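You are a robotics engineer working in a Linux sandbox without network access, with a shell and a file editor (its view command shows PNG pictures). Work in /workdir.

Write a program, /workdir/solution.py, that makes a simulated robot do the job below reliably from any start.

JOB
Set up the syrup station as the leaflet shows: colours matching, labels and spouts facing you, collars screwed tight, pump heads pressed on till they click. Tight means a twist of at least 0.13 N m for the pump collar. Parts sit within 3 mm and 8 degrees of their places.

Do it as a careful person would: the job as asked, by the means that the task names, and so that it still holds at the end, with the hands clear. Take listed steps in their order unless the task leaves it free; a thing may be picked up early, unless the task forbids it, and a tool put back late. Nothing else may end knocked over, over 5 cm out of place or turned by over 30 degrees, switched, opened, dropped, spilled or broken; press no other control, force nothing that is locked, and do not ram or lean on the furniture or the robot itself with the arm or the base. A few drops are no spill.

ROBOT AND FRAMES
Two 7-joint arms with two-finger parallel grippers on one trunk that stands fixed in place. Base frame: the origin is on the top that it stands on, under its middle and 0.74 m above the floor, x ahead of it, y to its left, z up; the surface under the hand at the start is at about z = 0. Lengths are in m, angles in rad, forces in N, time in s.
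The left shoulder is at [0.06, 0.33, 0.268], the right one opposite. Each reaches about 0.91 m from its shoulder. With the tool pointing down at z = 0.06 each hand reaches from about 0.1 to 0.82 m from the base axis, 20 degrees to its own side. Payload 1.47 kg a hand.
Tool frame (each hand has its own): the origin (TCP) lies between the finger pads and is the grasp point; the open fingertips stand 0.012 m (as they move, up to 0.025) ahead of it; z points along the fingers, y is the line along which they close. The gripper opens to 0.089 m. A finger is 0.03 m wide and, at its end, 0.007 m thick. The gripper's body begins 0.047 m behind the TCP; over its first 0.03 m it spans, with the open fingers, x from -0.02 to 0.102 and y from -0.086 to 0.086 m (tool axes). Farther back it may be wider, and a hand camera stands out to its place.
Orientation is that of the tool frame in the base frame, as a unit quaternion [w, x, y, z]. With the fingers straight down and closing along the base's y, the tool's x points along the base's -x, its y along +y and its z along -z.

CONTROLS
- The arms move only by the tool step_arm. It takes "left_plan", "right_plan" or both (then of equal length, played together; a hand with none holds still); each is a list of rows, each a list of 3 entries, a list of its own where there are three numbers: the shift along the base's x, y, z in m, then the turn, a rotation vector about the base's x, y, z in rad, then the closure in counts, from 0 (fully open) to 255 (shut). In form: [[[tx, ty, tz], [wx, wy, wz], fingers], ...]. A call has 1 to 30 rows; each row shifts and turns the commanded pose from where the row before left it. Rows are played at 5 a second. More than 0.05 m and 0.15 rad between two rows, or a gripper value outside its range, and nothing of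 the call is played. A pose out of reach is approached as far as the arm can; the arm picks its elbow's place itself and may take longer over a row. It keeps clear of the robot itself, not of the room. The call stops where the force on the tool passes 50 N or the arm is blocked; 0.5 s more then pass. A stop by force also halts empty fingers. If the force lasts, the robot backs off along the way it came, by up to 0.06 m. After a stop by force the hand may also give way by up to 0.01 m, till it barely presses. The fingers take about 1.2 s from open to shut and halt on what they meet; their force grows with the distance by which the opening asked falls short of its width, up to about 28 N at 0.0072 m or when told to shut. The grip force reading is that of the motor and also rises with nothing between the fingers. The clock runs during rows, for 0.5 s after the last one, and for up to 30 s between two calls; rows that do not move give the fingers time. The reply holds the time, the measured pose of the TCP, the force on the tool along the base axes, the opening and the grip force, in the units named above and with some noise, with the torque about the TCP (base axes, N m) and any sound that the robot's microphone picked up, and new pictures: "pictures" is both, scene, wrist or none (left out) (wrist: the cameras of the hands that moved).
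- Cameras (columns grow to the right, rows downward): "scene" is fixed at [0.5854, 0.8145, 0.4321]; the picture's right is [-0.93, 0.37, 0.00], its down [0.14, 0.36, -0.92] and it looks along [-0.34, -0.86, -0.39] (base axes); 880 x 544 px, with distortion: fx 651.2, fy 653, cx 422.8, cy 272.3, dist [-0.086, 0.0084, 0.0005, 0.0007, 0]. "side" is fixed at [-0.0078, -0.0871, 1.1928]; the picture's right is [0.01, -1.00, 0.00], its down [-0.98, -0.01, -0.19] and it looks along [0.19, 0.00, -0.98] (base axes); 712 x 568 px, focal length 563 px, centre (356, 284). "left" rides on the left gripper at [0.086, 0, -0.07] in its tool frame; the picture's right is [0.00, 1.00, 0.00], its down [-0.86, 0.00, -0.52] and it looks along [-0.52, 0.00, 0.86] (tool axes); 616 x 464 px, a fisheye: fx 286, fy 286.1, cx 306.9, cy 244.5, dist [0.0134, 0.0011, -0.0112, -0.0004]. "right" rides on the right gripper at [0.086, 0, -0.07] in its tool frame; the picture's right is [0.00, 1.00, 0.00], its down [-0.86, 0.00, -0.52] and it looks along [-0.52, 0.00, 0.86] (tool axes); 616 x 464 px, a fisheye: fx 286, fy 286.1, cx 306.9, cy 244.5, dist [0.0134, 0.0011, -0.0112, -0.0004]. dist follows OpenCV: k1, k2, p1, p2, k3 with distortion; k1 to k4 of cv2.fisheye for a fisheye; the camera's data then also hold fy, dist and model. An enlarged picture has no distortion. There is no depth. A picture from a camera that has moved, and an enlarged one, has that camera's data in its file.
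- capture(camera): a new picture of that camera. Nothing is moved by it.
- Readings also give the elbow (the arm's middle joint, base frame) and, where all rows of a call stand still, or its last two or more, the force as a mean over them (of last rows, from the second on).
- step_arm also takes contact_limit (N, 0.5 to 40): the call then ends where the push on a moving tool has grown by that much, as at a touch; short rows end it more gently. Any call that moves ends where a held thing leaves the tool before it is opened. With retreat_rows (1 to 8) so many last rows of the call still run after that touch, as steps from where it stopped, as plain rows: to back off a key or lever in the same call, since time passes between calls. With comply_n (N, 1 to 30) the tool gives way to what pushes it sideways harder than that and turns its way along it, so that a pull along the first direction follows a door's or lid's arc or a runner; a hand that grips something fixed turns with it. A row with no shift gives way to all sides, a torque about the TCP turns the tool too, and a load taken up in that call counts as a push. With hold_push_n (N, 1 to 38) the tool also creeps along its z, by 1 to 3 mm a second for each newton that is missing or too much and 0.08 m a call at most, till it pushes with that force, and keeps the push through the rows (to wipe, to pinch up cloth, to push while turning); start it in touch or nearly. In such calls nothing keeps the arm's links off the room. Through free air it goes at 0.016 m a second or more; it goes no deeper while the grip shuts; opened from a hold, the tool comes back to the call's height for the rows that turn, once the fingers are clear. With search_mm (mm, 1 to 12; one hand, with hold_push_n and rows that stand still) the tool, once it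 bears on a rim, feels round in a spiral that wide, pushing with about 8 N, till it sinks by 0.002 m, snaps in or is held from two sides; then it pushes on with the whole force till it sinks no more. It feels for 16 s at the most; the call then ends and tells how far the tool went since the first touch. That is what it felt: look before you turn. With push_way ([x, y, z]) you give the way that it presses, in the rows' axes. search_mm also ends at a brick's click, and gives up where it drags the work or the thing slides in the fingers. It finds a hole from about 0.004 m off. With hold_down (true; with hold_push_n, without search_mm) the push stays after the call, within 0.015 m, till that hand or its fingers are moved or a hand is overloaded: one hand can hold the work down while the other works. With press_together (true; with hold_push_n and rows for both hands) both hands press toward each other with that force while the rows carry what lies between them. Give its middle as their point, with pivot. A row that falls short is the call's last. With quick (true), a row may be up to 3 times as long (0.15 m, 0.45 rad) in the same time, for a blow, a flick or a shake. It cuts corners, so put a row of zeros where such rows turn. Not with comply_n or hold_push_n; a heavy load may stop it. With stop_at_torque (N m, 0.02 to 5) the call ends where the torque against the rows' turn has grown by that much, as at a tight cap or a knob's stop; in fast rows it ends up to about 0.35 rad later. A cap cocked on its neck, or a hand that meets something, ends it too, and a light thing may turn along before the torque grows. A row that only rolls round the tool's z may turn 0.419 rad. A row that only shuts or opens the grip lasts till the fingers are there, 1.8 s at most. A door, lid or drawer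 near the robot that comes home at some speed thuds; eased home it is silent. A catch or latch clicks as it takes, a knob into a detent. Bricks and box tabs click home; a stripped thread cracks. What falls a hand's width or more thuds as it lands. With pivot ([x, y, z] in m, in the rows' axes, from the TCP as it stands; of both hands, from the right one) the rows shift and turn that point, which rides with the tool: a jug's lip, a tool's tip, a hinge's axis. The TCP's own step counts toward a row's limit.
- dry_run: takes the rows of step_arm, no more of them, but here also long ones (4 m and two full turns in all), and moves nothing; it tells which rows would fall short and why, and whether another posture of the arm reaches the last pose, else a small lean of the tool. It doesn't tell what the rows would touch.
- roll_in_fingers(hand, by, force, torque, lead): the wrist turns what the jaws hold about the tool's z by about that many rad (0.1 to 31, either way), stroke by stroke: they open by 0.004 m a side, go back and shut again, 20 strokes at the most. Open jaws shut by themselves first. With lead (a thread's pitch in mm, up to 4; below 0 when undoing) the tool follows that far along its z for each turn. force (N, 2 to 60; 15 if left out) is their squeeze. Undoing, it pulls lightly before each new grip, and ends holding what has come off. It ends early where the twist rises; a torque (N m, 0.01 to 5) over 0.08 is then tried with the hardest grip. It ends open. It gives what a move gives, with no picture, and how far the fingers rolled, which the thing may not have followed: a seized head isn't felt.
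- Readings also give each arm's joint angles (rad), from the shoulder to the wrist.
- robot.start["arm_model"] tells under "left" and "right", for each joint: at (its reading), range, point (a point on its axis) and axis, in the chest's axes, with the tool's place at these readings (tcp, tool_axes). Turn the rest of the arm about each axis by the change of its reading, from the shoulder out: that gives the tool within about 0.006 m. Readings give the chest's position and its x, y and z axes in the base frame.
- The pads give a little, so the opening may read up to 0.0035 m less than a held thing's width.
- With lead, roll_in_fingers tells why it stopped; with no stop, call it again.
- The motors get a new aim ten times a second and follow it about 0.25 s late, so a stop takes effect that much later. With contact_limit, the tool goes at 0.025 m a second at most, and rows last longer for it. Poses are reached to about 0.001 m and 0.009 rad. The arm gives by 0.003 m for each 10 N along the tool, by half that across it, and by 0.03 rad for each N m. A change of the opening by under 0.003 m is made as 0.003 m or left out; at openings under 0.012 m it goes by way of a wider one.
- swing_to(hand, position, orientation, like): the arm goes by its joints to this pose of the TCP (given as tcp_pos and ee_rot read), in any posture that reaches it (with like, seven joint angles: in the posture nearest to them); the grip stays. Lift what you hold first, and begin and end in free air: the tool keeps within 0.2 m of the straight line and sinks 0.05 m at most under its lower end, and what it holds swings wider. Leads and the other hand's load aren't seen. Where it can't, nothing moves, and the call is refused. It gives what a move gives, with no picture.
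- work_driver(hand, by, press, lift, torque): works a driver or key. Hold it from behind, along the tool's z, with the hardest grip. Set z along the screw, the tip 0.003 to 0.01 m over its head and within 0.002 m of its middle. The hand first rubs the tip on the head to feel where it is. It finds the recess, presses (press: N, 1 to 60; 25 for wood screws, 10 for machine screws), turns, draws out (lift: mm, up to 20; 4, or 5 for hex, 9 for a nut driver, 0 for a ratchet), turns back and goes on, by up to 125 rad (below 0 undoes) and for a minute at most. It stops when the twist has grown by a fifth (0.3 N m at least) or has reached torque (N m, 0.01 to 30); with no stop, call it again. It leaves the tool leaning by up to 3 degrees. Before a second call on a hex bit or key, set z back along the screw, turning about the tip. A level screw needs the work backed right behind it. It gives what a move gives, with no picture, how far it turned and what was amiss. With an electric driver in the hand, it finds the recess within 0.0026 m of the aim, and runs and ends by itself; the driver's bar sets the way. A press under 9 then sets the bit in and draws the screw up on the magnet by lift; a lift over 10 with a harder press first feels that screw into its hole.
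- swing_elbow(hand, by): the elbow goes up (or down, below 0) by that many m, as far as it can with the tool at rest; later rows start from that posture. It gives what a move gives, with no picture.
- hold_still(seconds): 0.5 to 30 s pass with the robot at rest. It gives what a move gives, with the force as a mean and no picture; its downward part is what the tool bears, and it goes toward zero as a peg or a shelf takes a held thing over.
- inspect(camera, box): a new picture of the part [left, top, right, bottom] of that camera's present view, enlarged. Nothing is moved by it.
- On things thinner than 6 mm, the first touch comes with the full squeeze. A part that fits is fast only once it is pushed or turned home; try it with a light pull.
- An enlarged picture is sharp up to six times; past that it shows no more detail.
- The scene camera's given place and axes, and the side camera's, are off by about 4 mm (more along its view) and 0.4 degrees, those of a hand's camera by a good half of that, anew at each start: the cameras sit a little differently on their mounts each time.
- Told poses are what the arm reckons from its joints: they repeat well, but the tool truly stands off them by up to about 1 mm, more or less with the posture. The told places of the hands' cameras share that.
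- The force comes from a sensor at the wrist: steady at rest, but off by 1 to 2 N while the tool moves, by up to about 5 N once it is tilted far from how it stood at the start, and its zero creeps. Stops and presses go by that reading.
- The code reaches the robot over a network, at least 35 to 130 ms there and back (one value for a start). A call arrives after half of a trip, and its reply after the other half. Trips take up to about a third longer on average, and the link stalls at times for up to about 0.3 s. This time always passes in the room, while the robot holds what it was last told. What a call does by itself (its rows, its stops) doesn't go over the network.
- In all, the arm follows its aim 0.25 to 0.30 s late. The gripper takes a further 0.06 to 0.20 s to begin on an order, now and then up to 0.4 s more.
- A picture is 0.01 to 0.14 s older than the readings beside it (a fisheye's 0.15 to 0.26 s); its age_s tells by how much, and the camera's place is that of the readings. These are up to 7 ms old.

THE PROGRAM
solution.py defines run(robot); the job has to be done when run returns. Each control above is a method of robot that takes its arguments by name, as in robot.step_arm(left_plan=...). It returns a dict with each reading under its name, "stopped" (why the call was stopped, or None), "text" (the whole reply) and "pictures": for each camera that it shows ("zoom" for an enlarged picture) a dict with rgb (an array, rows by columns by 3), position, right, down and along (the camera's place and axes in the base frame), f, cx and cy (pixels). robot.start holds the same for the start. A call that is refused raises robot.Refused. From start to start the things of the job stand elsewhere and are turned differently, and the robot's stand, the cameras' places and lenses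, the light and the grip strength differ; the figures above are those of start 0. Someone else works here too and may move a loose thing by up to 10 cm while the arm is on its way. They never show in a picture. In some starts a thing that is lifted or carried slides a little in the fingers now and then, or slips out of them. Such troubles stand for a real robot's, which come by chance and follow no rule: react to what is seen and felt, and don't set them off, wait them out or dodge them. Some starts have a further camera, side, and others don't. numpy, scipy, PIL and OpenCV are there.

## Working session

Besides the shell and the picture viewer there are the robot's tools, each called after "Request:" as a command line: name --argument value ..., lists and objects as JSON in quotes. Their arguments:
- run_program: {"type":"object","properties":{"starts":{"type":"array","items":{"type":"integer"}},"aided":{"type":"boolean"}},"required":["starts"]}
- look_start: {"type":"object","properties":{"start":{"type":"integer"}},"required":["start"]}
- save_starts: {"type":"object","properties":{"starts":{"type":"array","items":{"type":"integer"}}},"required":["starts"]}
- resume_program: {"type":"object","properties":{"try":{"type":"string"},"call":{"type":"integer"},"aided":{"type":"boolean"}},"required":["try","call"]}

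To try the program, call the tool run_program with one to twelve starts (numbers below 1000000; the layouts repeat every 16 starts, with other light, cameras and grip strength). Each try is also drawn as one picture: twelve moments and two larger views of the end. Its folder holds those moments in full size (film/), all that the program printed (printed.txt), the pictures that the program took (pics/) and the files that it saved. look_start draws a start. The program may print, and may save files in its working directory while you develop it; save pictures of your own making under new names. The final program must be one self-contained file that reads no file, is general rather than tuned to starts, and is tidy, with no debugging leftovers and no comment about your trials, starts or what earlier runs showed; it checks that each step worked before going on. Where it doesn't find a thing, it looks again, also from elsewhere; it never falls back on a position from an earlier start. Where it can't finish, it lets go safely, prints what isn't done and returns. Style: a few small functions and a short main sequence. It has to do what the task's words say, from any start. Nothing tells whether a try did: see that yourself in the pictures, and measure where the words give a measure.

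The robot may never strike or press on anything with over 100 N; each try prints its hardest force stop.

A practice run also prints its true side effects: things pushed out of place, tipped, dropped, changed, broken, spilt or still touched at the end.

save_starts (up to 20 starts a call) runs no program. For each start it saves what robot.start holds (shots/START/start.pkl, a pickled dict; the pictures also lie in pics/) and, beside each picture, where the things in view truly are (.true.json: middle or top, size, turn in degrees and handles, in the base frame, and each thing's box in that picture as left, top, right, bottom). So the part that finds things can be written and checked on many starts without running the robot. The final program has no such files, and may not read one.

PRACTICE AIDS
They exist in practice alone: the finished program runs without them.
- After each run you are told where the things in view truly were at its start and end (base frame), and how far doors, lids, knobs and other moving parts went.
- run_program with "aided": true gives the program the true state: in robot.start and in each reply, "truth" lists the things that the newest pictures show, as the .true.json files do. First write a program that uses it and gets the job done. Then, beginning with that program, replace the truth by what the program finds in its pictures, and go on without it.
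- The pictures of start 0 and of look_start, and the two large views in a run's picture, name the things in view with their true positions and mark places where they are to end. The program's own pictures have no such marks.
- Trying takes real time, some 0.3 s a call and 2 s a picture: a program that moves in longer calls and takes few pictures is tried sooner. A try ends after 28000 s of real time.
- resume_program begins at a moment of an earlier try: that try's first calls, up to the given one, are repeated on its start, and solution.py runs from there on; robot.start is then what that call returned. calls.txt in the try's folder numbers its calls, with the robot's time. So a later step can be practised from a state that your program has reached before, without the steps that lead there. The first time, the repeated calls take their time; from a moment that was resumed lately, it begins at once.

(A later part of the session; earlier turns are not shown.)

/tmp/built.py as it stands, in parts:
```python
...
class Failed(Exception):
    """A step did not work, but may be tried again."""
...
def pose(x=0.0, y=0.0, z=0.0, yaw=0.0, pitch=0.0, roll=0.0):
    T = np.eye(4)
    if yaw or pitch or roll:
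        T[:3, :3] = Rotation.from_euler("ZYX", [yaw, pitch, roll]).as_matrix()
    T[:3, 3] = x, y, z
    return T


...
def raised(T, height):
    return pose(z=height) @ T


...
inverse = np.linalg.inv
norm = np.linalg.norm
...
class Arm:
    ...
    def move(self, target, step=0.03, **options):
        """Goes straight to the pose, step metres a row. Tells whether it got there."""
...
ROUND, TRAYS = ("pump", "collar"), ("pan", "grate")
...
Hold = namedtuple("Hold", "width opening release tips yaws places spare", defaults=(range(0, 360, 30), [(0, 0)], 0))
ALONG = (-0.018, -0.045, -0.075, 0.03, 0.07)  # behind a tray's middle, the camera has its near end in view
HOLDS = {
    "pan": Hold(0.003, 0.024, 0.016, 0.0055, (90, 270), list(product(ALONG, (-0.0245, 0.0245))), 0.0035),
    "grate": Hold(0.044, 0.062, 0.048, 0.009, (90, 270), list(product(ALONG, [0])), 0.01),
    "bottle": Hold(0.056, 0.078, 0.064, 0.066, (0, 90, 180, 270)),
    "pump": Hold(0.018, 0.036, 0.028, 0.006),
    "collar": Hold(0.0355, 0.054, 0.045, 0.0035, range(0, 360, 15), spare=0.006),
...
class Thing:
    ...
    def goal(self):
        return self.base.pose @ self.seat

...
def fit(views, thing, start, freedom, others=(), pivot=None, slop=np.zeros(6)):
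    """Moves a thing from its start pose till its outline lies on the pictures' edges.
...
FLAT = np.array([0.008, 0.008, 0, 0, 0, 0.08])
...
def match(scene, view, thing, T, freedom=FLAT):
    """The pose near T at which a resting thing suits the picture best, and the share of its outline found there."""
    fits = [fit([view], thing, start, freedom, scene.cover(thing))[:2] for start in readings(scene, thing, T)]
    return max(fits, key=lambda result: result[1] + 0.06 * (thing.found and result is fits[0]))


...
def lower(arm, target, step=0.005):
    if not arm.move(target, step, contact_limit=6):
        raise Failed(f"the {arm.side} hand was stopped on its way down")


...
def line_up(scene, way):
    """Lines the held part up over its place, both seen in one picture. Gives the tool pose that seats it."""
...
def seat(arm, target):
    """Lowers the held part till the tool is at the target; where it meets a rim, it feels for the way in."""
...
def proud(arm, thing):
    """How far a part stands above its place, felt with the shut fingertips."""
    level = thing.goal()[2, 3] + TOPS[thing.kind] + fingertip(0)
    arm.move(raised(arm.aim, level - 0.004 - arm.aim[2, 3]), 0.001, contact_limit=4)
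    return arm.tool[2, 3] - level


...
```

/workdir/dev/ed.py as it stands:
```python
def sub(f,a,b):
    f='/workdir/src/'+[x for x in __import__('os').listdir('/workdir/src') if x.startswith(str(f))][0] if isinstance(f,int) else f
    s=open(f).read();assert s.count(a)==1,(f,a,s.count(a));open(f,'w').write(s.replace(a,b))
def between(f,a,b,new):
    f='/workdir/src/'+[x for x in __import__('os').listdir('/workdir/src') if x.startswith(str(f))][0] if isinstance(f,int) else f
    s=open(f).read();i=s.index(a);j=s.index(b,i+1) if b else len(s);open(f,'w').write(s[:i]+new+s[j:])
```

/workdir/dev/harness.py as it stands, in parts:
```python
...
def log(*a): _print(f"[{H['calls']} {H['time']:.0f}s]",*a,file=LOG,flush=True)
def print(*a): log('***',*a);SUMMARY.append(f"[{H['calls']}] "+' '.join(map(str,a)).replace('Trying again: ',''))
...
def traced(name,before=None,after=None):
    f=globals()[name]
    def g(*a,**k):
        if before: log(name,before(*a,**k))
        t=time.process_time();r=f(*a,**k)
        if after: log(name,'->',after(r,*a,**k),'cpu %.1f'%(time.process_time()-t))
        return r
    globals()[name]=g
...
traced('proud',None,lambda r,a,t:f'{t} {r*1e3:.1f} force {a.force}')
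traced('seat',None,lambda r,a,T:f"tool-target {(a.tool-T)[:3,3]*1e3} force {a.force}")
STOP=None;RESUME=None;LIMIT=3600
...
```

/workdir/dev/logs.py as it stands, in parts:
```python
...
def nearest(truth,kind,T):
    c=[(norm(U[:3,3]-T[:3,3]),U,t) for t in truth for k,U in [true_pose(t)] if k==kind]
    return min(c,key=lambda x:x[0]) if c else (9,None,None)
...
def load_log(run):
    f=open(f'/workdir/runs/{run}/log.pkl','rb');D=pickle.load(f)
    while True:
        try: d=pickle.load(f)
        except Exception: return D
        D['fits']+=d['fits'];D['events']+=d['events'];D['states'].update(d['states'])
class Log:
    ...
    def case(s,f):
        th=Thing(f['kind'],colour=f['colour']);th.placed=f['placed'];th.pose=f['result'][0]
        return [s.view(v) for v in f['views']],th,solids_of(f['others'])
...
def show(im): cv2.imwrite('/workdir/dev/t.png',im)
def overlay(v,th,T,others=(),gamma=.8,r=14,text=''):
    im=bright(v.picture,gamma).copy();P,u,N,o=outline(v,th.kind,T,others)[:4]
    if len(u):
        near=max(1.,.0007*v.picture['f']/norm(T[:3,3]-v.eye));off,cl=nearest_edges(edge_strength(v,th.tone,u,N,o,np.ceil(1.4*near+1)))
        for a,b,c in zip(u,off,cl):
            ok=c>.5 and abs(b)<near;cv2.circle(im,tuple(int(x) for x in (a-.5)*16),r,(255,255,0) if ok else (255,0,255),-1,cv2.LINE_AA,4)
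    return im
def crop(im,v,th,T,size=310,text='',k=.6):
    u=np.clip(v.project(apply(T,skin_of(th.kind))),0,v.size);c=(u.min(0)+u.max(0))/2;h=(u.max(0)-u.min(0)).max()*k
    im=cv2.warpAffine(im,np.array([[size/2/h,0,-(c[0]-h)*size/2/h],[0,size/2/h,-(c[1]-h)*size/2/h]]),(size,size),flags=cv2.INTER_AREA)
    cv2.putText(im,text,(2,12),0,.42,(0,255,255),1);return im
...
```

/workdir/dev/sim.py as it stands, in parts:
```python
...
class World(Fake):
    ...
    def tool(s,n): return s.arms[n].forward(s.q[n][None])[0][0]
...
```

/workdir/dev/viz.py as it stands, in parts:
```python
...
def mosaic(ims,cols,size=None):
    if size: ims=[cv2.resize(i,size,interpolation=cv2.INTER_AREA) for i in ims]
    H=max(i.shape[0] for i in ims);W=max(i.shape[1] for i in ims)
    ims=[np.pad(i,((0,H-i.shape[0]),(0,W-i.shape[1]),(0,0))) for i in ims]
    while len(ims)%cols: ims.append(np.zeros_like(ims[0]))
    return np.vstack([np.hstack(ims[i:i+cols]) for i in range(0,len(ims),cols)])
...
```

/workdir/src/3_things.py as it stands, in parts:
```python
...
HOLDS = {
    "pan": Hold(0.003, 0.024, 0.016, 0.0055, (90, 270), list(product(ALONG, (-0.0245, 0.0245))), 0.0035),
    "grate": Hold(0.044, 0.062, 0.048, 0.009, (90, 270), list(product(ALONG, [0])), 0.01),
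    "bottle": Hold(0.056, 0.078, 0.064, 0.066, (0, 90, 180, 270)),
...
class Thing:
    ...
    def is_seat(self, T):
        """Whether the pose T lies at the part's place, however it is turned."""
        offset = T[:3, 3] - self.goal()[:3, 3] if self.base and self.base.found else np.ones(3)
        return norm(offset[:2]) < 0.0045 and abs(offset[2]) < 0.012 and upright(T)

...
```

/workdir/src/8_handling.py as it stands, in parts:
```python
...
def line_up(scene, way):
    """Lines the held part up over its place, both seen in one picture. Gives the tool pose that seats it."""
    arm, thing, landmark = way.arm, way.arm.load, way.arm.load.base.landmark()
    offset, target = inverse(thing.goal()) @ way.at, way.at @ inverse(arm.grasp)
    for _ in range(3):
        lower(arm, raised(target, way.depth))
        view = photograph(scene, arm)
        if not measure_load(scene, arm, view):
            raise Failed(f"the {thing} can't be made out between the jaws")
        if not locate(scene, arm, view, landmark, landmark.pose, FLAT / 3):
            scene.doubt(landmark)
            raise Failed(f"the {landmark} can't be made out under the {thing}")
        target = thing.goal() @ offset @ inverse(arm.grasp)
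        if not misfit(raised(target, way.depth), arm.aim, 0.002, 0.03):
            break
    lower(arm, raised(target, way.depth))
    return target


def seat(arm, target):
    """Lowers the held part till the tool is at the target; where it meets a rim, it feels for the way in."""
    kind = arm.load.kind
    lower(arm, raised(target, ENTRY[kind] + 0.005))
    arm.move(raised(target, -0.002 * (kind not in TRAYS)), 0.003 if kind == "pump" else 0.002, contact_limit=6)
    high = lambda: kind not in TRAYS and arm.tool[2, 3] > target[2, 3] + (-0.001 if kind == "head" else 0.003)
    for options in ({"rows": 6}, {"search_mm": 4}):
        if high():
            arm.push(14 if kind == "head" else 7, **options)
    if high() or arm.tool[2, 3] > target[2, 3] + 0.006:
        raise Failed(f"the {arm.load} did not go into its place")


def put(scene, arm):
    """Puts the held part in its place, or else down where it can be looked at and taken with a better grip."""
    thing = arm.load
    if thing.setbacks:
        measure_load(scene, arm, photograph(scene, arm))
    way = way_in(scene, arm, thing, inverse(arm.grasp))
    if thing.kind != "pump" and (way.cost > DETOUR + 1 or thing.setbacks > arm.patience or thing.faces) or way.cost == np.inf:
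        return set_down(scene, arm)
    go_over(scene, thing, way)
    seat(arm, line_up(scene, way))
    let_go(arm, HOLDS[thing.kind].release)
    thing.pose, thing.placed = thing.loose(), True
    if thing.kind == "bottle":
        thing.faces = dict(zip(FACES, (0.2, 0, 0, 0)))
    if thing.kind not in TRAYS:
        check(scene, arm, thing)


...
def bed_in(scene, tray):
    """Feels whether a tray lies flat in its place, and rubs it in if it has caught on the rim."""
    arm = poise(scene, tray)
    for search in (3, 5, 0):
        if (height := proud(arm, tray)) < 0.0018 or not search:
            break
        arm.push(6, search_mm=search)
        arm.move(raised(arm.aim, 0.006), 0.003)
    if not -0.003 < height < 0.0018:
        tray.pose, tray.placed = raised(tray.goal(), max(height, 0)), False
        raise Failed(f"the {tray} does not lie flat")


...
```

```bash
. /workdir/dev/env; cd /workdir; grep -n "!!\|NO \|\*\*\*" runs/024_start[12367]/log.txt | grep -v "look_for\|scan " | sed 's/runs.024_start//; s/.log.txt:[0-9]*:/ /; s/  */ /g' | cut -c1-190 | head -90; grep -h "stopped: " runs/024_start[12367]/log.txt | grep -v "touch\|None\|twist" | cut -c1-250
```

```text
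1 [145 220s] load grate 0.72 0.72 0.85 0.85 0.87 0.34 0.17 0.70 shift [ 0.3 -0. 1.8] turn [ 0. 1.2 -0.2] width 43.9 err [-0.1 0.6 3.9] 0.3deg tilt 2 !!
1 [655 1156s] *** The green head has slipped out of the jaws.
1 [687 1210s] load yellow head 0.89 0.85 0.97 0.89 shift [-1.1 0.2 0.2] turn [-0. 0.1 -1.9] width 28.1 err [-1.6 0.6 3.8] -0.3deg tilt 3 !!
1 [691 1213s] load yellow head 0.84 0.84 0.98 0.86 shift [1.1 0.2 0.1] turn [-0.2 1.9 -0.7] width 28.1 err [-0.4 -0.5 4.1] -0.4deg tilt 3 !!
1 [742 1285s] reach locate l green head ok 0.59 at [142. -5.3 10. ] moved [-0.3 -0. 0. ] err [-1.5 -1.3 10. ] 1.7deg tilt 11 !!
1 [751 1295s] load green head 0.56 0.60 0.77 0.87 0.49 0.75 0.42 0.56 shift [ 4.4 -1. -3.5] turn [ 1.5 11.1 -9.5] width 28.1 err [ 1.1 1.7 12.6] 11.6deg tilt 11 !!
1 [797 1355s] check locate r green head NO 0.47 at [421.9 141.6 158.1] moved [-0.2 0.1 0. ] err [-1.1 -1.3 -1.9] 13.4deg 
1 [797 1355s] *** Trying again: the green head does not sit right
1 [813 1379s] reach locate l green head ok 0.79 at [422.4 144.9 164. ] moved [-1.1 1.4 0. ] err [-0.5 2. 4. ] -0.5deg !!
1 [824 1391s] check locate l green head ok 0.79 at [422.4 145.3 164.7] moved [0.1 0.4 0. ] err [-0.8 1.9 4.7] -0.8deg !!
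1 [837 1410s] reach locate r green head ok 0.82 at [421.5 143.5 164.7] moved [-0.9 -1.8 0. ] err [-1.7 0.1 4.7] 0.0deg !!
1 [848 1426s] *** The syrup station is set up.
2 [101 137s] load pan 0.33 0.68 0.77 0.71 0.69 0.20 0.61 0.33 shift [-0.4 0.1 6.8] turn [-0.1 5.7 -0.5] width 3.3 err [-0.9 0.3 12.3] 0.5deg tilt 7 !!
2 [101 137s] *** Trying again: the pan has slid between the jaws
2 [104 138s] load pan 0.50 0.69 0.85 0.85 0.72 0.48 0.62 0.80 shift [-0.1 0.2 0.1] turn [-0. 0. 0.] width 3.3 err [-1. 0.4 12.3] 0.5deg tilt 7 !!
2 [634 1067s] check locate r red head ok 0.52 at [ 351.6 -161.6 164. ] moved [3.9 1. 0. ] err [4.1 1.4 0. ] -0.2deg tilt 2 !!
2 [781 1264s] reach locate r yellow head ok 0.70 at [ 352.1 -337.1 164. ] moved [4. 2.3 0. ] err [2.7 1.7 0. ] -2.1deg tilt 5 !!
2 [798 1297s] *** The syrup station is set up.
3 [105 151s] load pan 0.46 0.59 0.82 0.76 0.52 0.49 0.50 0.46 shift [-0.4 0.6 8.4] turn [-0.1 3.2 -0.3] width 3.2 err [-0.2 1. 9.7] 0.2deg tilt 5 !!
3 [109 160s] load pan 0.55 0.67 0.86 0.87 0.59 0.48 0.47 0.86 shift [ 1.2 -0.1 -0.1] turn [-0. 0.1 -0.2] width 3.2 err [-0.3 -0.3 3.2] -0.2deg tilt 3 !!
3 [307 479s] *** The yellow bottle has slipped out of the jaws.
3 [330 509s] reach locate l yellow bottle ok 0.83 at [544.3 408.3 0. ] moved [0.4 4.4 0. ] err [-0.7 3.3 0. ] -0.5deg !!
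3 [702 1216s] *** Trying again: the red head does not sit right
3 [788 1347s] *** Trying again: the green head did not click
3 [864 1456s] reach locate l red head NO 0.00 at [346.1 94.8 0. ] moved [ 0. 0. -164.] err [ 0.6 8.2 -164. ] -0.2deg tilt 1 !!
3 [864 1456s] *** Trying again: the red head is not where it was
3 [930 1560s] *** The syrup station is set up.
6 [666 1133s] check locate l red head ok 0.64 at [345.3 338.7 164. ] moved [-1.6 1.3 0. ] err [-3.2 2. -1. ] -0.5deg tilt 7 !!
6 [675 1143s] reach locate l red head ok 0.65 at [350.6 333.7 164. ] moved [ 5.2 -5. 0. ] err [ 2.1 -2.9 -1. ] 3.9deg tilt 7 !!
6 [709 1208s] reach locate r green head ok 0.96 at [64.1 65.5 0. ] moved [-0.2 -1.9 0. ] err [-0.1 -3. 0. ] 0.4deg !!
6 [742 1246s] check locate r green head ok 0.78 at [348.9 248.5 164. ] moved [ 2.1 -0.9 0. ] err [ 2.4 -1.5 -1. ] -0.0deg tilt 1 !!
6 [847 1412s] *** The syrup station is set up.
7 [470 720s] *** The collar has slipped out of the jaws.
7 [592 968s] review locate r collar ok 0.94 at [ 214.5 -189.1 17. ] moved [0.5 0. 0. ] err [ 0.5 -0.1 17. ] tilt 180 !!
7 [619 1068s] reach locate l collar ok 0.82 at [ 214.7 -188.4 17. ] moved [0.2 0.7 0. ] err [ 0.7 0.6 17. ] tilt 180 !!
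7 [634 1091s] load collar 0.99 shift [ 0.6 0.3 -0.4] turn [ 0. -0. -0.] width 35.9 err [ 0.5 8.6 19.5] tilt 90 !!
7 [643 1108s] load collar 0.98 shift [-1.6 -1. 0.6] turn [ 0. -0.1 0. ] width 35.9 err [ 0.3 8.1 20.7] tilt 90 !!
7 [795 1386s] check locate r green head ok 0.54 at [345.5 -49.8 164. ] moved [-1.5 -0.1 0. ] err [-2.6 -0.7 5. ] 167.2deg tilt 6 !!
7 [810 1410s] reach locate l green head NO 0.45 at [348. -47.8 164. ] moved [2.5 1.9 0. ] err [-0. 1.2 5. ] 167.0deg tilt 6 !!
7 [810 1410s] *** Trying again: the green head is not where it was
7 [882 1516s] *** Trying again: the yellow head did not click
7 [894 1529s] reach locate l green head NO 0.46 at [350.5 -48.7 164. ] moved [5.3 1.9 0. ] err [2.4 0.3 4. ] 167.0deg tilt 5 !!
7 [894 1529s] *** Trying again: the green head is not where it was
7 [924 1577s] *** Trying again: the yellow head did not click
7 [936 1591s] reach locate r green head ok 0.49 at [350.1 -49.1 164. ] moved [4.5 1. 0. ] err [ 2. -0. 4.] 167.4deg tilt 5 !!
7 [982 1670s] *** The syrup station is set up.
[657 1103s] step_arm stopped: stopped in row 4 (left hand): the force on the tool passed its limit at 50 N (the readings are from after the stop) heard: snap [array([0.1, 0. , 0.4])] 
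[683 1159s] step_arm stopped: stopped in row 4 (left hand): the force on the tool passed its limit at 55 N (the readings are from after the stop) heard: snap [array([-1.6,  0.2,  1.1])] 
[470 720s] step_arm stopped: stopped in row 7 (left hand): the held thing left the tool heard: thud [array([0.1, 0.3, 0. ])] 
```

```bash
. /workdir/dev/env; cd /workdir; dev/lg 024_start3 680 710 210 | grep -v "SWING\|choose_view"; dev/lg 024_start3 765 930 210 | grep -v "SWING\|choose_view" | sed 's/\["\(left\|right\) joints allow[^"]*"//' | grep -v "touch" | head -70; grep "green head" runs/024_start7/log.txt | head -8 | cut -c1-200
```

```text
[681 1189s] load red head 0.95 0.96 0.95 shift [-0.5 0.3 -1. ] turn [ 0. -0.1 -0.3] width 28.2 err [-1. -0.6 0. ] -0.1deg 
[685 1191s] load red head 0.95 0.96 0.96 shift [ 0.3 -0.2 0.2] turn [-0. -0. 0.] width 28.2 err [-0.8 -0.6 -0.1] -0.1deg 
[686 1191s] line_up locate r pump ok 0.60 at [348.8 89. 132. ] moved [2. 2.6 0. ] err [2.8 1. 0. ] 
[690 1193s] load red head 0.94 0.95 0.94 shift [-0.2 0.3 -0.4] turn [-0. 0. -0.] width 28.2 err [-0.8 0.1 -0.1] -0.1deg 
[691 1193s] line_up locate r pump ok 0.70 at [348.8 88.9 132. ] moved [-0. -0.1 0. ] err [2.8 0.9 0. ] 
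[694 1198s] in row 5 (right hand): touch [([-1. , -0.4, 0.1])] 
[695 1200s] PUSH 14 None [([346.4, 89.6, 211.5])] ["right joints allow a turn about the tool's z of: [2.094, -3.84]"] [([-3. , -4.2, 13.6])]
[696 1212s] PUSH 14 4 [([340.8, 86.7, 205.2])] ["right joints allow a turn about the tool's z of: [2.094, -3.84]", 'the right tool went since the first touch: [-0.0056, -0.0028, -0.0065]', 'stopped in row 1 (ri
[696 1212s] in row 1 (right hand): it sank and bears again, or is held from two sides [([-0.8, -1.4, 0.4])] 
[696 1212s] seat -> tool-target [-4.5 -1.5 -4.1] force [-0.8 -1.4 0.4]
[702 1216s] check locate r red head ok 0.93 at [344.7 86.6 164. ] moved [-4. -2.3 0. ] err [-0.8 0. -0. ] -0.2deg tilt 2
[702 1216s] *** Trying again: the red head does not sit right
[702 1216s] ==== advance green head 12 cpu 83 rss 208
[705 1218s] look_for locate r rack ok 0.76 at [311.9 -0.4 0. ] moved [-0. -0.3 0. ] err [-0.1 0.6 0. ] 0.2deg 
[706 1218s] look_for locate r red head NO 0.00 at [344.6 86.7 0. ] moved [ 0. 0. -164.] err [-107.4 27.8 0. ] 121.0deg !!
[707 1218s] look_for locate r red head NO 0.34 at [170.8 89.7 14. ] moved [-3. 4.9 0. ] err [-174.7 3.1 -150. ] 175.6deg tilt 2 !!
[778 1324s] reach locate r green head ok 0.84 at [347. -0.4 164. ] moved [-1.8 0.4 0. ] err [ 0.5 0.2 -0. ] 0.1deg tilt 1
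[782 1332s] proud -> green head 4.9 force [-1.1 -0.3 0.5]
[783 1334s] PUSH 12 None [([348.6, 1.3, 216.6])] ] [([-2.6, -0.7, 12.1])]
[784 1337s] PUSH 22 None [([348.9, 2.5, 215.7])] ] [([-3.2, -2.1, 21.4])]
[785 1339s] PUSH 30 None [([349.5, 3. , 215.5])] ] [([-5.4, -4.5, 29.7])]
[786 1341s] PUSH 38 None [([350.2, 4.3, 215.4])] ] [([-7.1, -6. , 37.6])]
[788 1347s] proud -> green head 3.0 force [-1.2 -0.4 0.7]
[788 1347s] *** Trying again: the green head did not click
[790 1349s] ==== advance yellow head 13 cpu 106 rss 208
[790 1349s] go_over yellow head r c0.7 pitch0 sw0.0 sh0 at [451.9 57.3 38.5]
[800 1370s] reach locate r yellow head ok 0.93 at [451. 58.7 0. ] moved [-0.9 1.4 0. ] err [-1.1 -0.3 0. ] 0.6deg 
[804 1375s] grip -> width 28.2
[806 1379s] ==== advance yellow head 13 cpu 112 rss 208
[806 1379s] go_over yellow head r c0.6 pitch0 sw0.0 sh0 at [349. -87.5 207.5]
[811 1383s] load yellow head 0.95 0.95 shift [ 0.7 0.5 -1.6] turn [-0. 0.1 -0.5] width 28.2 err [0.1 0.4 0.9] 0.0deg 
[815 1386s] load yellow head 0.91 0.91 0.91 shift [ 0.1 -0.1 0.1] turn [ 0. -0. 0.] width 28.2 err [0. 1. 1.1] 0.5deg 
[816 1386s] line_up locate r pump ok 0.72 at [347.5 -88.4 132. ] moved [-1.5 -1. 0. ] err [-0.5 0.6 -0. ] 
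[820 1392s] PUSH 14 None [([349.6, -88.1, 203.5])] ] [([-3.7, -3.6, 13.7])]
[820 1392s] seat -> tool-target [ 1.5 1. -2.5] force [-3.7 -3.6 13.7]
[826 1397s] check locate r yellow head ok 0.72 at [350. -88.8 164. ] moved [ 2.4 -0.4 0. ] err [ 1.5 0.2 -1. ] 0.9deg tilt 1
[826 1397s] ==== advance yellow head 13 cpu 112 rss 208
[826 1397s] go_over yellow head l c0.1 pitch0 sw0.0 sh0 at [350. -88.8 229.5]
[841 1422s] reach locate l yellow head ok 0.86 at [347.2 -87.5 164. ] moved [-2.8 1.3 0. ] err [-1.3 1.5 -1. ] -0.5deg tilt 1
[845 1431s] proud -> yellow head 4.1 force [ 0.4 0.8 -0.8]
[846 1433s] PUSH 12 None [([347.4, -89.5, 216.1])] ] [([-2.8, 3.7, 12.1])]
[847 1435s] PUSH 22 None [([347.6, -90.4, 214.8])] ] [([-4.7, 5.4, 22.2])]
[848 1437s] PUSH 30 None [([347.7, -91.7, 210.8])] , 'heard: snap'] [([-7.1, 6.8, 30.7])]
[848 1437s] step_arm stopped: None heard: snap [([-7.1, 6.8, 30.7])] 
[850 1444s] proud -> yellow head -1.5 force [ 0.4 0.9 -1.2]
[855 1447s] check locate l yellow head ok 0.90 at [347.4 -87.6 158. ] moved [ 0.2 -0.1 0. ] err [-1.1 1. -2. ] -0.9deg 
[855 1447s] ==== advance red head 11 cpu 113 rss 208
[855 1447s] go_over red head l c0.1 pitch0 sw0.0 sh0 at [346.1 94.8 202.5]
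[864 1456s] reach locate l red head NO 0.00 at [346.1 94.8 0. ] moved [ 0. 0. -164.] err [ 0.6 8.2 -164. ] -0.2deg tilt 1 !!
[864 1456s] *** Trying again: the red head is not where it was
[866 1457s] ==== advance green head 12 cpu 114 rss 208
[869 1458s] look_for locate l red head NO 0.00 at [344.5 88.5 0. ] moved [ 0. 0. -164.] err [ -1. 1.8 -164. ] 0.0deg tilt 1 !!
[870 1458s] look_for locate l red head NO 0.31 at [148.7 139.2 14. ] moved [-1.6 -0.4 0. ] err [-196.8 52.6 -150. ] 174.2deg tilt 1 !!
[871 1458s] look_for locate l red head NO 0.38 at [172.8 139.1 14. ] moved [-0.2 0.6 0. ] err [-172.7 52.5 -150. ] 4.6deg tilt 1 !!
[872 1458s] look_for locate l red head NO 0.22 at [171.4 99.2 14. ] moved [-1.6 0.4 0. ] err [-174.1 12.6 -150. ] -8.0deg tilt 1 !!
[876 1468s] look_for locate l red head ok 0.74 at [347.1 89.1 164. ] moved [0.3 1.1 0. ] err [ 1.6 2.5 -0. ] -1.0deg tilt 1
[876 1468s] go_over green head r c0.0 pitch0 sw0.0 sh0 at [347. -0.4 228. ]
[891 1497s] reach locate r green head ok 0.82 at [346.4 -0.2 162.5] moved [-0.6 0.2 0. ] err [-1.1 -0.6 -0.5] 0.2deg 
[895 1505s] proud -> green head 2.9 force [-1. -0.5 0.8]
[896 1507s] PUSH 12 None [([347. , 0.4, 214.7])] ] [([-3.4, -3.4, 11.8])]
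[897 1509s] PUSH 22 None [([347.3, 0.6, 211.5])] , 'heard: snap'] [([-5.7, -5.9, 21.7])]
[897 1509s] step_arm stopped: None heard: snap [([-5.7, -5.9, 21.7])] 
[899 1517s] proud -> green head -0.8 force [-1.2 -0.7 0.7]
[904 1520s] check locate r green head ok 0.84 at [346.5 0. 158.7] moved [0.1 0.2 0. ] err [-1. -0.4 -1.3] 0.1deg 
[904 1520s] ==== advance red head 11 cpu 126 rss 208
[904 1520s] go_over red head r c0.0 pitch0 sw0.0 sh0 at [347.1 89.1 229.5]
[913 1527s] reach locate r red head ok 0.85 at [345.1 86.5 164. ] moved [-2. -2.6 0. ] err [-0.4 -1.1 -0. ] -0.3deg tilt 1
[917 1535s] proud -> red head 4.1 force [-1. -0.7 0.9]
[918 1537s] PUSH 12 None [([344.8, 87.1, 216. ])] ] [([-3.1, -3.3, 12.7])]
[919 1539s] PUSH 22 None [([345.2, 88.5, 211.4])] , 'heard: snap'] [([-5.2, -5.1, 21.9])]
[919 1539s] step_arm stopped: None heard: snap [([-5.2, -5.1, 21.9])] 
[921 1547s] proud -> red head -0.6 force [-0.8 -0.7 0.5]
[926 1550s] check locate r red head ok 0.88 at [345.5 87.2 158.9] moved [0.4 0.7 0. ] err [-1. -0.4 -1.1] -0.1deg 
[930 1560s] *** The syrup station is set up.
[930 1560s] end
[51 60s]   look_for locate r green head ok 0.61 at [ 188.3 -456.    10. ] moved [-0.4 -1.1  0. ] err [ 1.1 -1.3  0. ] 166.4deg 
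[238 376s]   scan locate l green head NO 0.60 at [ 188.1 -456.5   10. ] moved [-0.2 -0.5  0. ] err [ 0.9 -1.8  0. ] 167.2deg 
[330 508s]   scan locate r green head NO 0.49 at [ 187.3 -455.6   10. ] moved [-1.   0.4  0. ] err [ 0.1 -0.9  0. ] 166.6deg 
[695 1237s]   review locate l green head ok 0.54 at [ 187.2 -456.3   10. ] moved [-1.1 -0.3  0. ] err [-0.1 -1.6  0. ] 166.4deg 
[757 1338s] ==== advance green head 12 cpu 88 rss 210
[757 1338s] go_over green head r c1.8 pitch32 sw0.0 sh0 at [ 189.2 -464.7   52.7]
[768 1357s]   reach locate r green head ok 0.55 at [ 186.9 -453.7   10. ] moved [-0.3  2.6  0. ] err [-0.3  1.   0. ] 166.4deg 
[774 1366s] ==== advance green head 12 cpu 90 rss 210
```

```bash
. /workdir/dev/env; cd /workdir/dev; cat > /tmp/t4.py <<'EOF'
import sys;sys.path.insert(0,'/workdir/dev')
from logs import *
L=Log('024_start7');out=[];seen=set()
for f in L.fits:
    if f['kind']=='head' and f['colour']=='green' and f['call'] in (51,238,330,695,768,784,795,810,949) and f['call'] not in seen and ('locate' in f['who'] or 'measure_load' in f['who']):
        seen.add(f['call']);vs,th,oth=L.case(f);d,T,t=nearest(f['truth'],'head',f['result'][0])
        if f['call']<770: U,q,_=fit(vs,th,T,FLAT,oth)
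        else: U,q,_=fit(vs,th,f['result'][0]@pose(yaw=np.radians(-167)),FLAT,oth)
        out.append(crop(overlay(vs[0],th,U,oth,.6),vs[0],th,U,330,f"{f['call']} was {f['result'][1]:.2f} true {q:.2f}",k=.9))
show(mosaic(out,3))
EOF
python /tmp/t4.py
```

```text
(no output)
```

View /workdir/dev/t.png

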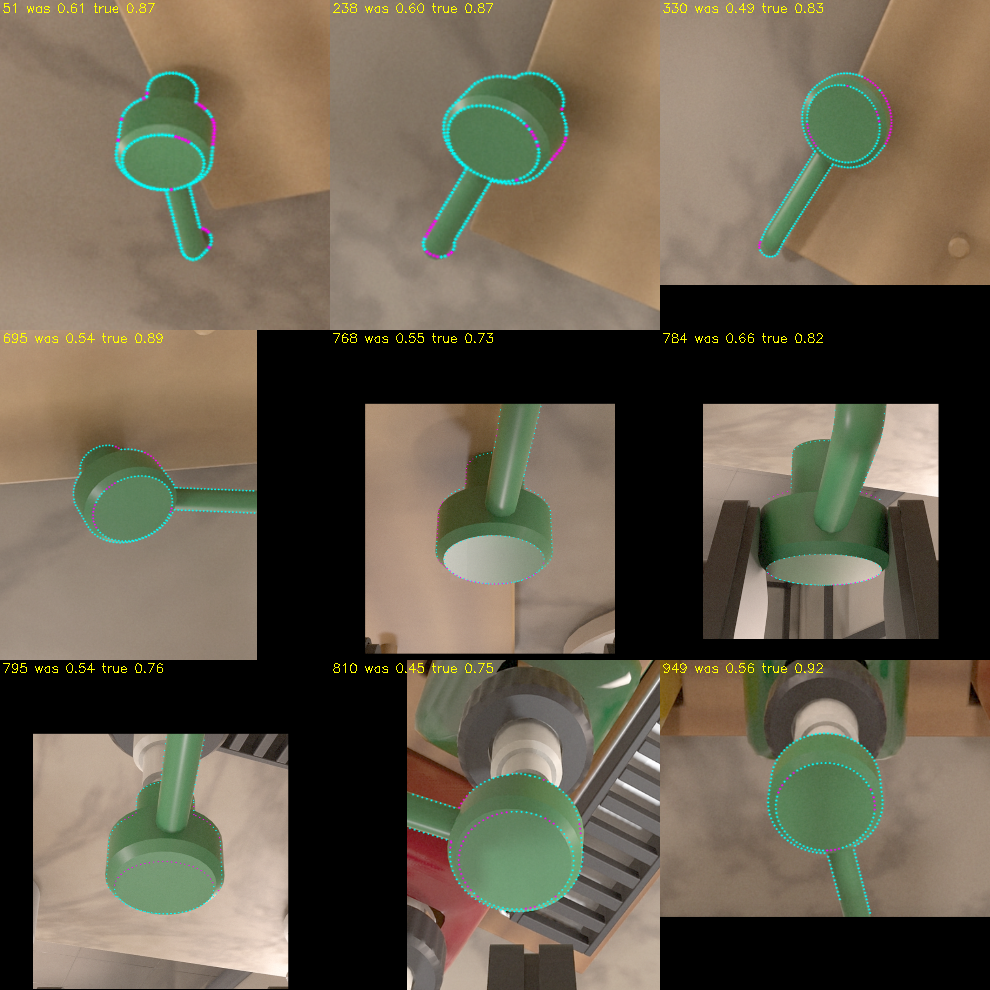

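```bash
. /workdir/dev/env; cd /workdir; grep -h "seat ->" runs/024_start*/log.txt | sed 's/.*tool-target//; s/force.*//' | tr -d '[]' | awk '{printf "(%s %s %s) ", $1,$2,$3} END {print ""}'; cat > /tmp/t5.py <<'EOF'
import sys;sys.path.insert(0,'/workdir/dev')
from logs import *
np.set_printoptions(precision=2)
R={}
for n in (0,1,2,3,5,6,7,8):
    d=load_log(f'024_start{n}')
    for e in d['events']:
        a=e['state']['arms'][e['state']['active']];E=a['tool']@inverse(a['aim'])
        R.setdefault(e['who'],[]).append(np.r_[(a['tool']-a['aim'])[:3,3]*1e3,Rotation.from_matrix(E[:3,:3]).as_rotvec()*1e3])
for k,r in R.items():
    r=np.array(r);print(k,len(r),'mean',r.mean(0),'sd',r.std(0),'lat',np.percentile(norm(r[:,:2],axis=1),[50,90,100]))
EOF
python /tmp/t5.py
```

```text
(-0.3 1.7 0.7) (0.8 0.9 0.1) (0.5 0.7 -1.3) (-0.5 0.7 0.6) (-0.6 -0.6 0.9) (-0.5 -0.3 0.7) (0.4 0.1 -0.5) (0.3 0. -0.1) (0.6 0.1 -0.3) (-0.3 0.4 1.) (0.5 -1.2 0.7) (1. 5.1 0.7) (1.4 -1.3 -3.5) (1.1 1.8 -3.2) (1. -1.2 -2.4) (0.5 0.4 -0.9) (0.5 0.2 3.2) (0.3 -0.4 1.5) (0.1 0.9 2.) (-0.3 0.9 0.7) (0.5 -0.3 -0.4) (0.6 -0.5 0.7) (-0.5 -0.8 -0.) (0. 0.1 1.3) (-0.5 0.1 0.7) (0.3 -2.8 0.5) (1.6 0.2 -2.8) (0.8 0.6 -3.4) (2.2 0.1 -4.2) (-0.9 -0.8 1.5) (0.6 -0.8 2.) (0.5 0.1 1.6) (-0.8 -0.9 0.7) (-0.7 -0.3 1.4) (0.4 -0.5 0.2) (0.7 0.7 0.2) (0.6 0.3 0.2) (0.4 0.1 1.) (-1.3 -3.2 1.) (0.3 -0.6 0.9) (-4.5 -1.5 -4.1) (0.3 -1.1 -2.6) (1.5 1. -2.5) (-1.1 -0.9 -1.) (0.1 1.7 2.1) (0.5 0.4 0.2) (0.4 1.3 3.1) (0.9 -0.1 0.8) (0.8 0.8 0.9) (-0.2 0.3 1.4) (0.3 -0.1 -0.4) (1.1 -0.4 0.6) (0.2 0.4 0.9) (-0.1 0.3 1.) (0.5 -0.1 1.) (0.2 -0. 1.5) (1.5 -0.6 -2.) (1. -0.5 -2.9) (0.5 1.1 -3.5) (-0.6 0.9 2.5) (-0.6 0.6 -0.3) (-0.7 0.5 0.9) (-0.6 1. 1.3) (0.2 -0.3 0.9) (0.2 -0.6 -0.6) (0.1 0.5 -0.7) (0.8 0.2 0.3) (-4.7 -0.7 0.4) (-2.4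 0.9 0.5) (0.9 0.6 1.5) (-1.3 0.7 -3.7) (1. 0.6 -3.7) (1.5 0.5 -2.3) (-0.3 1.1 0.7) (1.3 0.7 1.7) 
survey 87 mean [-0.02  0.01  0.09  0.01 -0.28  0.37] sd [0.47 0.4  0.48 2.3  2.29 2.27] lat [0.41 1.03 1.32]
calibrate 48 mean [-0.13  0.05 -0.01  0.8  -0.11  0.18] sd [0.4  0.34 0.29 1.97 2.34 2.63] lat [0.36 0.73 1.93]
go_over 209 mean [ 0.13  0.02  0.11  0.23  0.07 -0.1 ] sd [0.42 0.5  0.3  1.93 2.23 2.32] lat [0.44 1.09 1.75]
reach 132 mean [ 0.12  0.02 -0.02  0.29  0.07  0.13] sd [0.34 0.41 0.7  1.9  2.44 2.25] lat [0.4  0.82 1.7 ]
line_up 87 mean [ 0.05  0.07  0.01 -0.15  0.11 -0.32] sd [0.52 0.58 0.61 2.62 2.42 2.51] lat [0.59 1.28 1.86]
check 77 mean [-0.41 -0.08 -1.57 -0.52  0.75  0.69] sd [0.8  0.82 2.86 3.39 4.21 2.94] lat [0.68 1.83 3.74]
put 4 mean [-0.18  0.32  0.14  0.74  1.79  0.42] sd [0.36 0.16 0.47 2.84 0.42 1.77] lat [0.53 0.65 0.69]
hand_over 1 mean [ 0.5   0.18  0.2  -0.19  1.54  3.16] sd [0. 0. 0. 0. 0. 0.] lat [0.53 0.53 0.53]
```

```bash
. /workdir/dev/env; cd /workdir; cat > /tmp/t5.py <<'EOF'
import sys,re;sys.path.insert(0,'/workdir/dev')
from logs import *
np.set_printoptions(precision=2)
R=[]
for n in (0,1,2,3,5,6,7,8):
    d=load_log(f'024_start{n}');ev=[e for e in d['events'] if e['who']=='line_up']
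    for l in open(f'/workdir/runs/024_start{n}/log.txt'):
        m=re.match(r'\[(\d+) .*seat -> tool-target \[([^\]]*)\]',l)
        if m:
            e=[e for e in ev if e['call']<int(m[1])][-1];a=e['state']['arms'][e['state']['active']]
            R.append([a['load'],*((a['tool']-a['aim'])[:2,3]*1e3),*map(float,m[2].split())])
R=np.array(R)
for name,ix in dict(bottle=(3,4,5),tray=(6,7),pump=(8,9,10)).items():
    r=R[np.isin(R[:,0],ix)];a=r[:,1:3].ravel();b=r[:,3:5].ravel();print(name,len(r),np.corrcoef(a,b)[0,1],a.std(),b.std(),(b-a).std())
print(R[np.isin(R[:,0],(6,7))])
EOF
python /tmp/t5.py; for s in 0 1 2 3 5 6 7 8; do grep -h "line_up locate . rack\|proud -> \(pan\|grate\)\|load \(pan\|grate\)" runs/024_start$s/log.txt | awk '/load/{sub(/.*err/,"");l=$0} /line_up/{sub(/.*err/,"");r=$0} /proud/{if(l!="")print "'$s'",$5,$6,"| load",l,"| rack",r; l=""}' | sed 's/  */ /g'; done
```

```text
bottle 15 0.6566782752068139 0.5911754460432539 0.5921336185543109 0.49026910162503096
tray 15 0.8839463515674175 0.7294442536495906 0.7716144690769405 0.3638953955165526
pump 15 0.3339151227899233 0.38101762288755375 0.46 0.4896172855667881
[[ 7.   -0.31  1.09 -0.3   1.7   0.7 ]
 [ 7.    0.98  0.79  0.8   0.9   0.1 ]
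 [ 6.    0.29  1.16  0.5   0.7  -1.3 ]
 [ 7.    0.61  0.56  0.5   0.4  -0.9 ]
 [ 6.   -0.14  0.75  0.5   0.2   3.2 ]
 [ 7.   -0.31 -0.6  -0.9  -0.8   1.5 ]
 [ 6.    0.69 -0.84  0.6  -0.8   2.  ]
 [ 7.   -1.14 -0.54 -1.1  -0.9  -1.  ]
 [ 6.    0.36  1.09  0.1   1.7   2.1 ]
 [ 7.    0.22  0.44  0.5   0.4   0.2 ]
 [ 6.    0.28  1.07  0.4   1.3   3.1 ]
 [ 7.   -0.68  1.16 -0.6   0.9   2.5 ]
 [ 6.   -0.1   1.37 -0.6   0.6  -0.3 ]
 [ 7.   -0.12  1.27 -0.3   1.1   0.7 ]
 [ 6.    1.85  0.17  1.3   0.7   1.7 ]]
0 pan 2.0 | load [-1. -0.1 2.3] -0.5deg | rack [0.3 1.5 0. ] -0.3deg 
1 pan -0.9 | load [ 0.4 1.1 -2.2] -0.1deg | rack [ 0.8 -0.2 0. ] 0.1deg 
1 grate -1.2 | load [-0.2 0.3 0.8] 0.1deg | rack [0.6 0.1 0. ] 0.1deg 
2 pan -1.2 | load [-0.5 0.8 2.4] -0.3deg tilt 1 | rack [0.2 0.7 0. ] -0.1deg 
2 grate -1.1 | load [ 0.3 -0.2 0.6] 0.1deg | rack [0.4 0.7 0. ] 0.0deg 
3 pan 4.9 | load [-0.3 -0.6 2.9] -0.1deg tilt 3 | rack [0.4 1.1 0. ] -0.4deg 
3 grate -0.2 | load [1. 0.1 1. ] -0.1deg | rack [1.4 0.9 0. ] -0.2deg 
5 pan -0.5 | load [-1.4 0.4 2.5] 0.4deg tilt 1 | rack [0.1 1. 0. ] 0.2deg 
5 grate 6.1 | load [0. 0.3 0.3] -0.1deg | rack [0.2 1.1 0. ] 0.3deg 
6 pan -0.9 | load [0.4 0.9 1.8] -0.0deg | rack [1.4 0.8 0. ] 0.0deg 
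6 grate 8.5 | load [0.3 0.7 1.4] 0.5deg | rack [0.5 0.1 0. ] 0.3deg 
7 pan -0.8 | load [0.4 0.4 1.4] 0.0deg | rack [0.6 0.9 0. ] 0.3deg 
7 grate -0.9 | load [ 0.4 0.8 -0.1] -0.1deg | rack [0.2 0.5 0. ] 0.2deg 
8 pan -0.4 | load [0.1 3.6 1.9] 0.1deg tilt 1 !! | rack [1.3 1.1 0. ] 0.1deg 
8 grate 6.0 | load [ 1.3 -1.1 0. ] 0.1deg | rack [ 1.9 -0.7 0. ] -0.2deg 
```

```bash
. /workdir/dev/env; cd /workdir/dev; python - <<'EOF'
from ed import *
sub(3,'list(product(ALONG, (-0.0245, 0.0245))), 0.0035)','list(product(ALONG, (-0.0245, 0.0245))), 0.0055)')
sub(3,'Hold(0.044, 0.062, 0.048, 0.009, (90, 270), list(product(ALONG, [0])), 0.01)','Hold(0.044, 0.0525, 0.049, 0.009, (90, 270), list(product(ALONG, [0])), 0.0105)')
sub(3,'return norm(offset[:2]) < 0.0045 and','return norm(offset[:2]) < (0.0045 if self.kind in (*TRAYS, "bottle") else 0.008) and')
sub(8,'''        target = thing.goal() @ offset @ inverse(arm.grasp)
''','''        lag = pose(*(arm.aim - arm.tool)[:2, 3])
        target = lag @ thing.goal() @ offset @ inverse(arm.grasp)
''')
sub(8,'''    arm.move(raised(target, -0.002 * (kind not in TRAYS)), 0.003 if kind == "pump" else 0.002, contact_limit=6)
    high = lambda: kind not in TRAYS and arm.tool[2, 3] > target[2, 3] + (-0.001 if kind == "head" else 0.003)
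''','''    arm.move(raised(target, -0.002), 0.003 if kind == "pump" else 0.002, contact_limit=6)
    high = lambda: arm.tool[2, 3] > target[2, 3] + (-0.001 if kind == "head" else 0.003)
''')
sub(8,'''    if high() or arm.tool[2, 3] > target[2, 3] + 0.006:
        raise Failed(f"the {arm.load} did not go into its place")
''','''    if high():
        raise Failed(f"the {arm.load} did not go into its place")


def slide_in(arm, target):
    """Dips the further end of a tray into its place and slides it up to the wall there, so that the other end will fall in."""
    tray, end = target @ arm.grasp, -np.sign(inverse(arm.grasp)[1, 3])
    dipped = tray @ pose(y=-0.004 * end, roll=-0.055 * end) @ inverse(arm.grasp)
    lower(arm, raised(dipped, 0.012))
    arm.move(dipped, 0.002, contact_limit=6)
    if arm.tool[2, 3] > dipped[2, 3] + 0.004:
        raise Failed(f"the {arm.load} did not go into its place")
    if arm.move(pose(*0.012 * end * tray[:3, 1]) @ arm.aim, 0.0005, contact_limit=3.5):
        arm.move(pose(*-0.008 * end * tray[:3, 1]) @ arm.aim, 0.002)
''')
sub(8,'''    seat(arm, line_up(scene, way))
''','''    (slide_in if thing.kind in TRAYS else seat)(arm, line_up(scene, way))
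''')
sub(8,'''        if (height := proud(arm, tray)) < 0.0018 or not search:''','''        if (height := proud(arm, tray)) < 0.0008 or not search:''')
sub(8,'''    if not -0.003 < height < 0.0018:
        tray.pose, tray.placed = raised(tray.goal(), max(height, 0)), False
''','''    if not -0.003 < height < 0.0008:
        tray.pose, tray.placed, tray.found = raised(tray.goal(), HOLDS[tray.kind].spare), False, height > 0
''')
sub('/workdir/dev/harness.py',"traced('seat',","traced('slide_in',None,lambda r,a,T:f\"tool-target {(a.tool-T)[:3,3]*1e3} force {a.force}\")\ntraced('seat',")
EOF
grep "====" ../runs/024_start3/log.txt | tail -12 | cut -c1-60;  for s in 0 5 8; do grep "====" ../runs/024_start$s/log.txt | head -7 | cut -c1-40; done
```

```text
[636 1066s] ==== advance collar 16 cpu 79 rss 208
[659 1160s] ==== advance red head 11 cpu 81 rss 208
[675 1183s] ==== advance red head 11 cpu 82 rss 208
[702 1216s] ==== advance green head 12 cpu 83 rss 208
[737 1281s] ==== advance green head 12 cpu 104 rss 208
[762 1300s] ==== advance green head 12 cpu 105 rss 208
[790 1349s] ==== advance yellow head 13 cpu 106 rss 208
[806 1379s] ==== advance yellow head 13 cpu 112 rss 208
[826 1397s] ==== advance yellow head 13 cpu 112 rss 208
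[855 1447s] ==== advance red head 11 cpu 113 rss 208
[866 1457s] ==== advance green head 12 cpu 114 rss 208
[904 1520s] ==== advance red head 11 cpu 126 rss 208
[42 54s] ==== advance pan 7 cpu 6 rss No
[104 152s] ==== advance pan 7 cpu 35 rss
[121 176s] ==== advance pan 7 cpu 37 rss
[148 256s] ==== advance pan 7 cpu 38 rss
[148 256s] ==== advance pan 7 cpu 38 rss
[148 256s] ==== advance pan 7 cpu 39 rss
[148 256s] ==== advance pan 7 cpu 40 rss
[39 52s] ==== advance pan 7 cpu 6 rss No
[91 124s] ==== advance pan 7 cpu 35 rss 
[111 150s] ==== advance pan 7 cpu 36 rss
[129 184s] ==== advance grate 6 cpu 37 r
[147 215s] ==== advance grate 6 cpu 38 r
[160 235s] ==== advance grate 6 cpu 39 r
[184 306s] ==== advance grate 6 cpu 41 r
[52 74s] ==== advance pan 7 cpu 7 rss No
[105 148s] ==== advance pan 7 cpu 34 rss
[123 173s] ==== advance pan 7 cpu 35 rss
[147 222s] ==== advance grate 6 cpu 38 r
[168 263s] ==== advance grate 6 cpu 41 r
[180 289s] ==== advance grate 6 cpu 43 r
[202 330s] ==== advance grate 6 cpu 45 r
```

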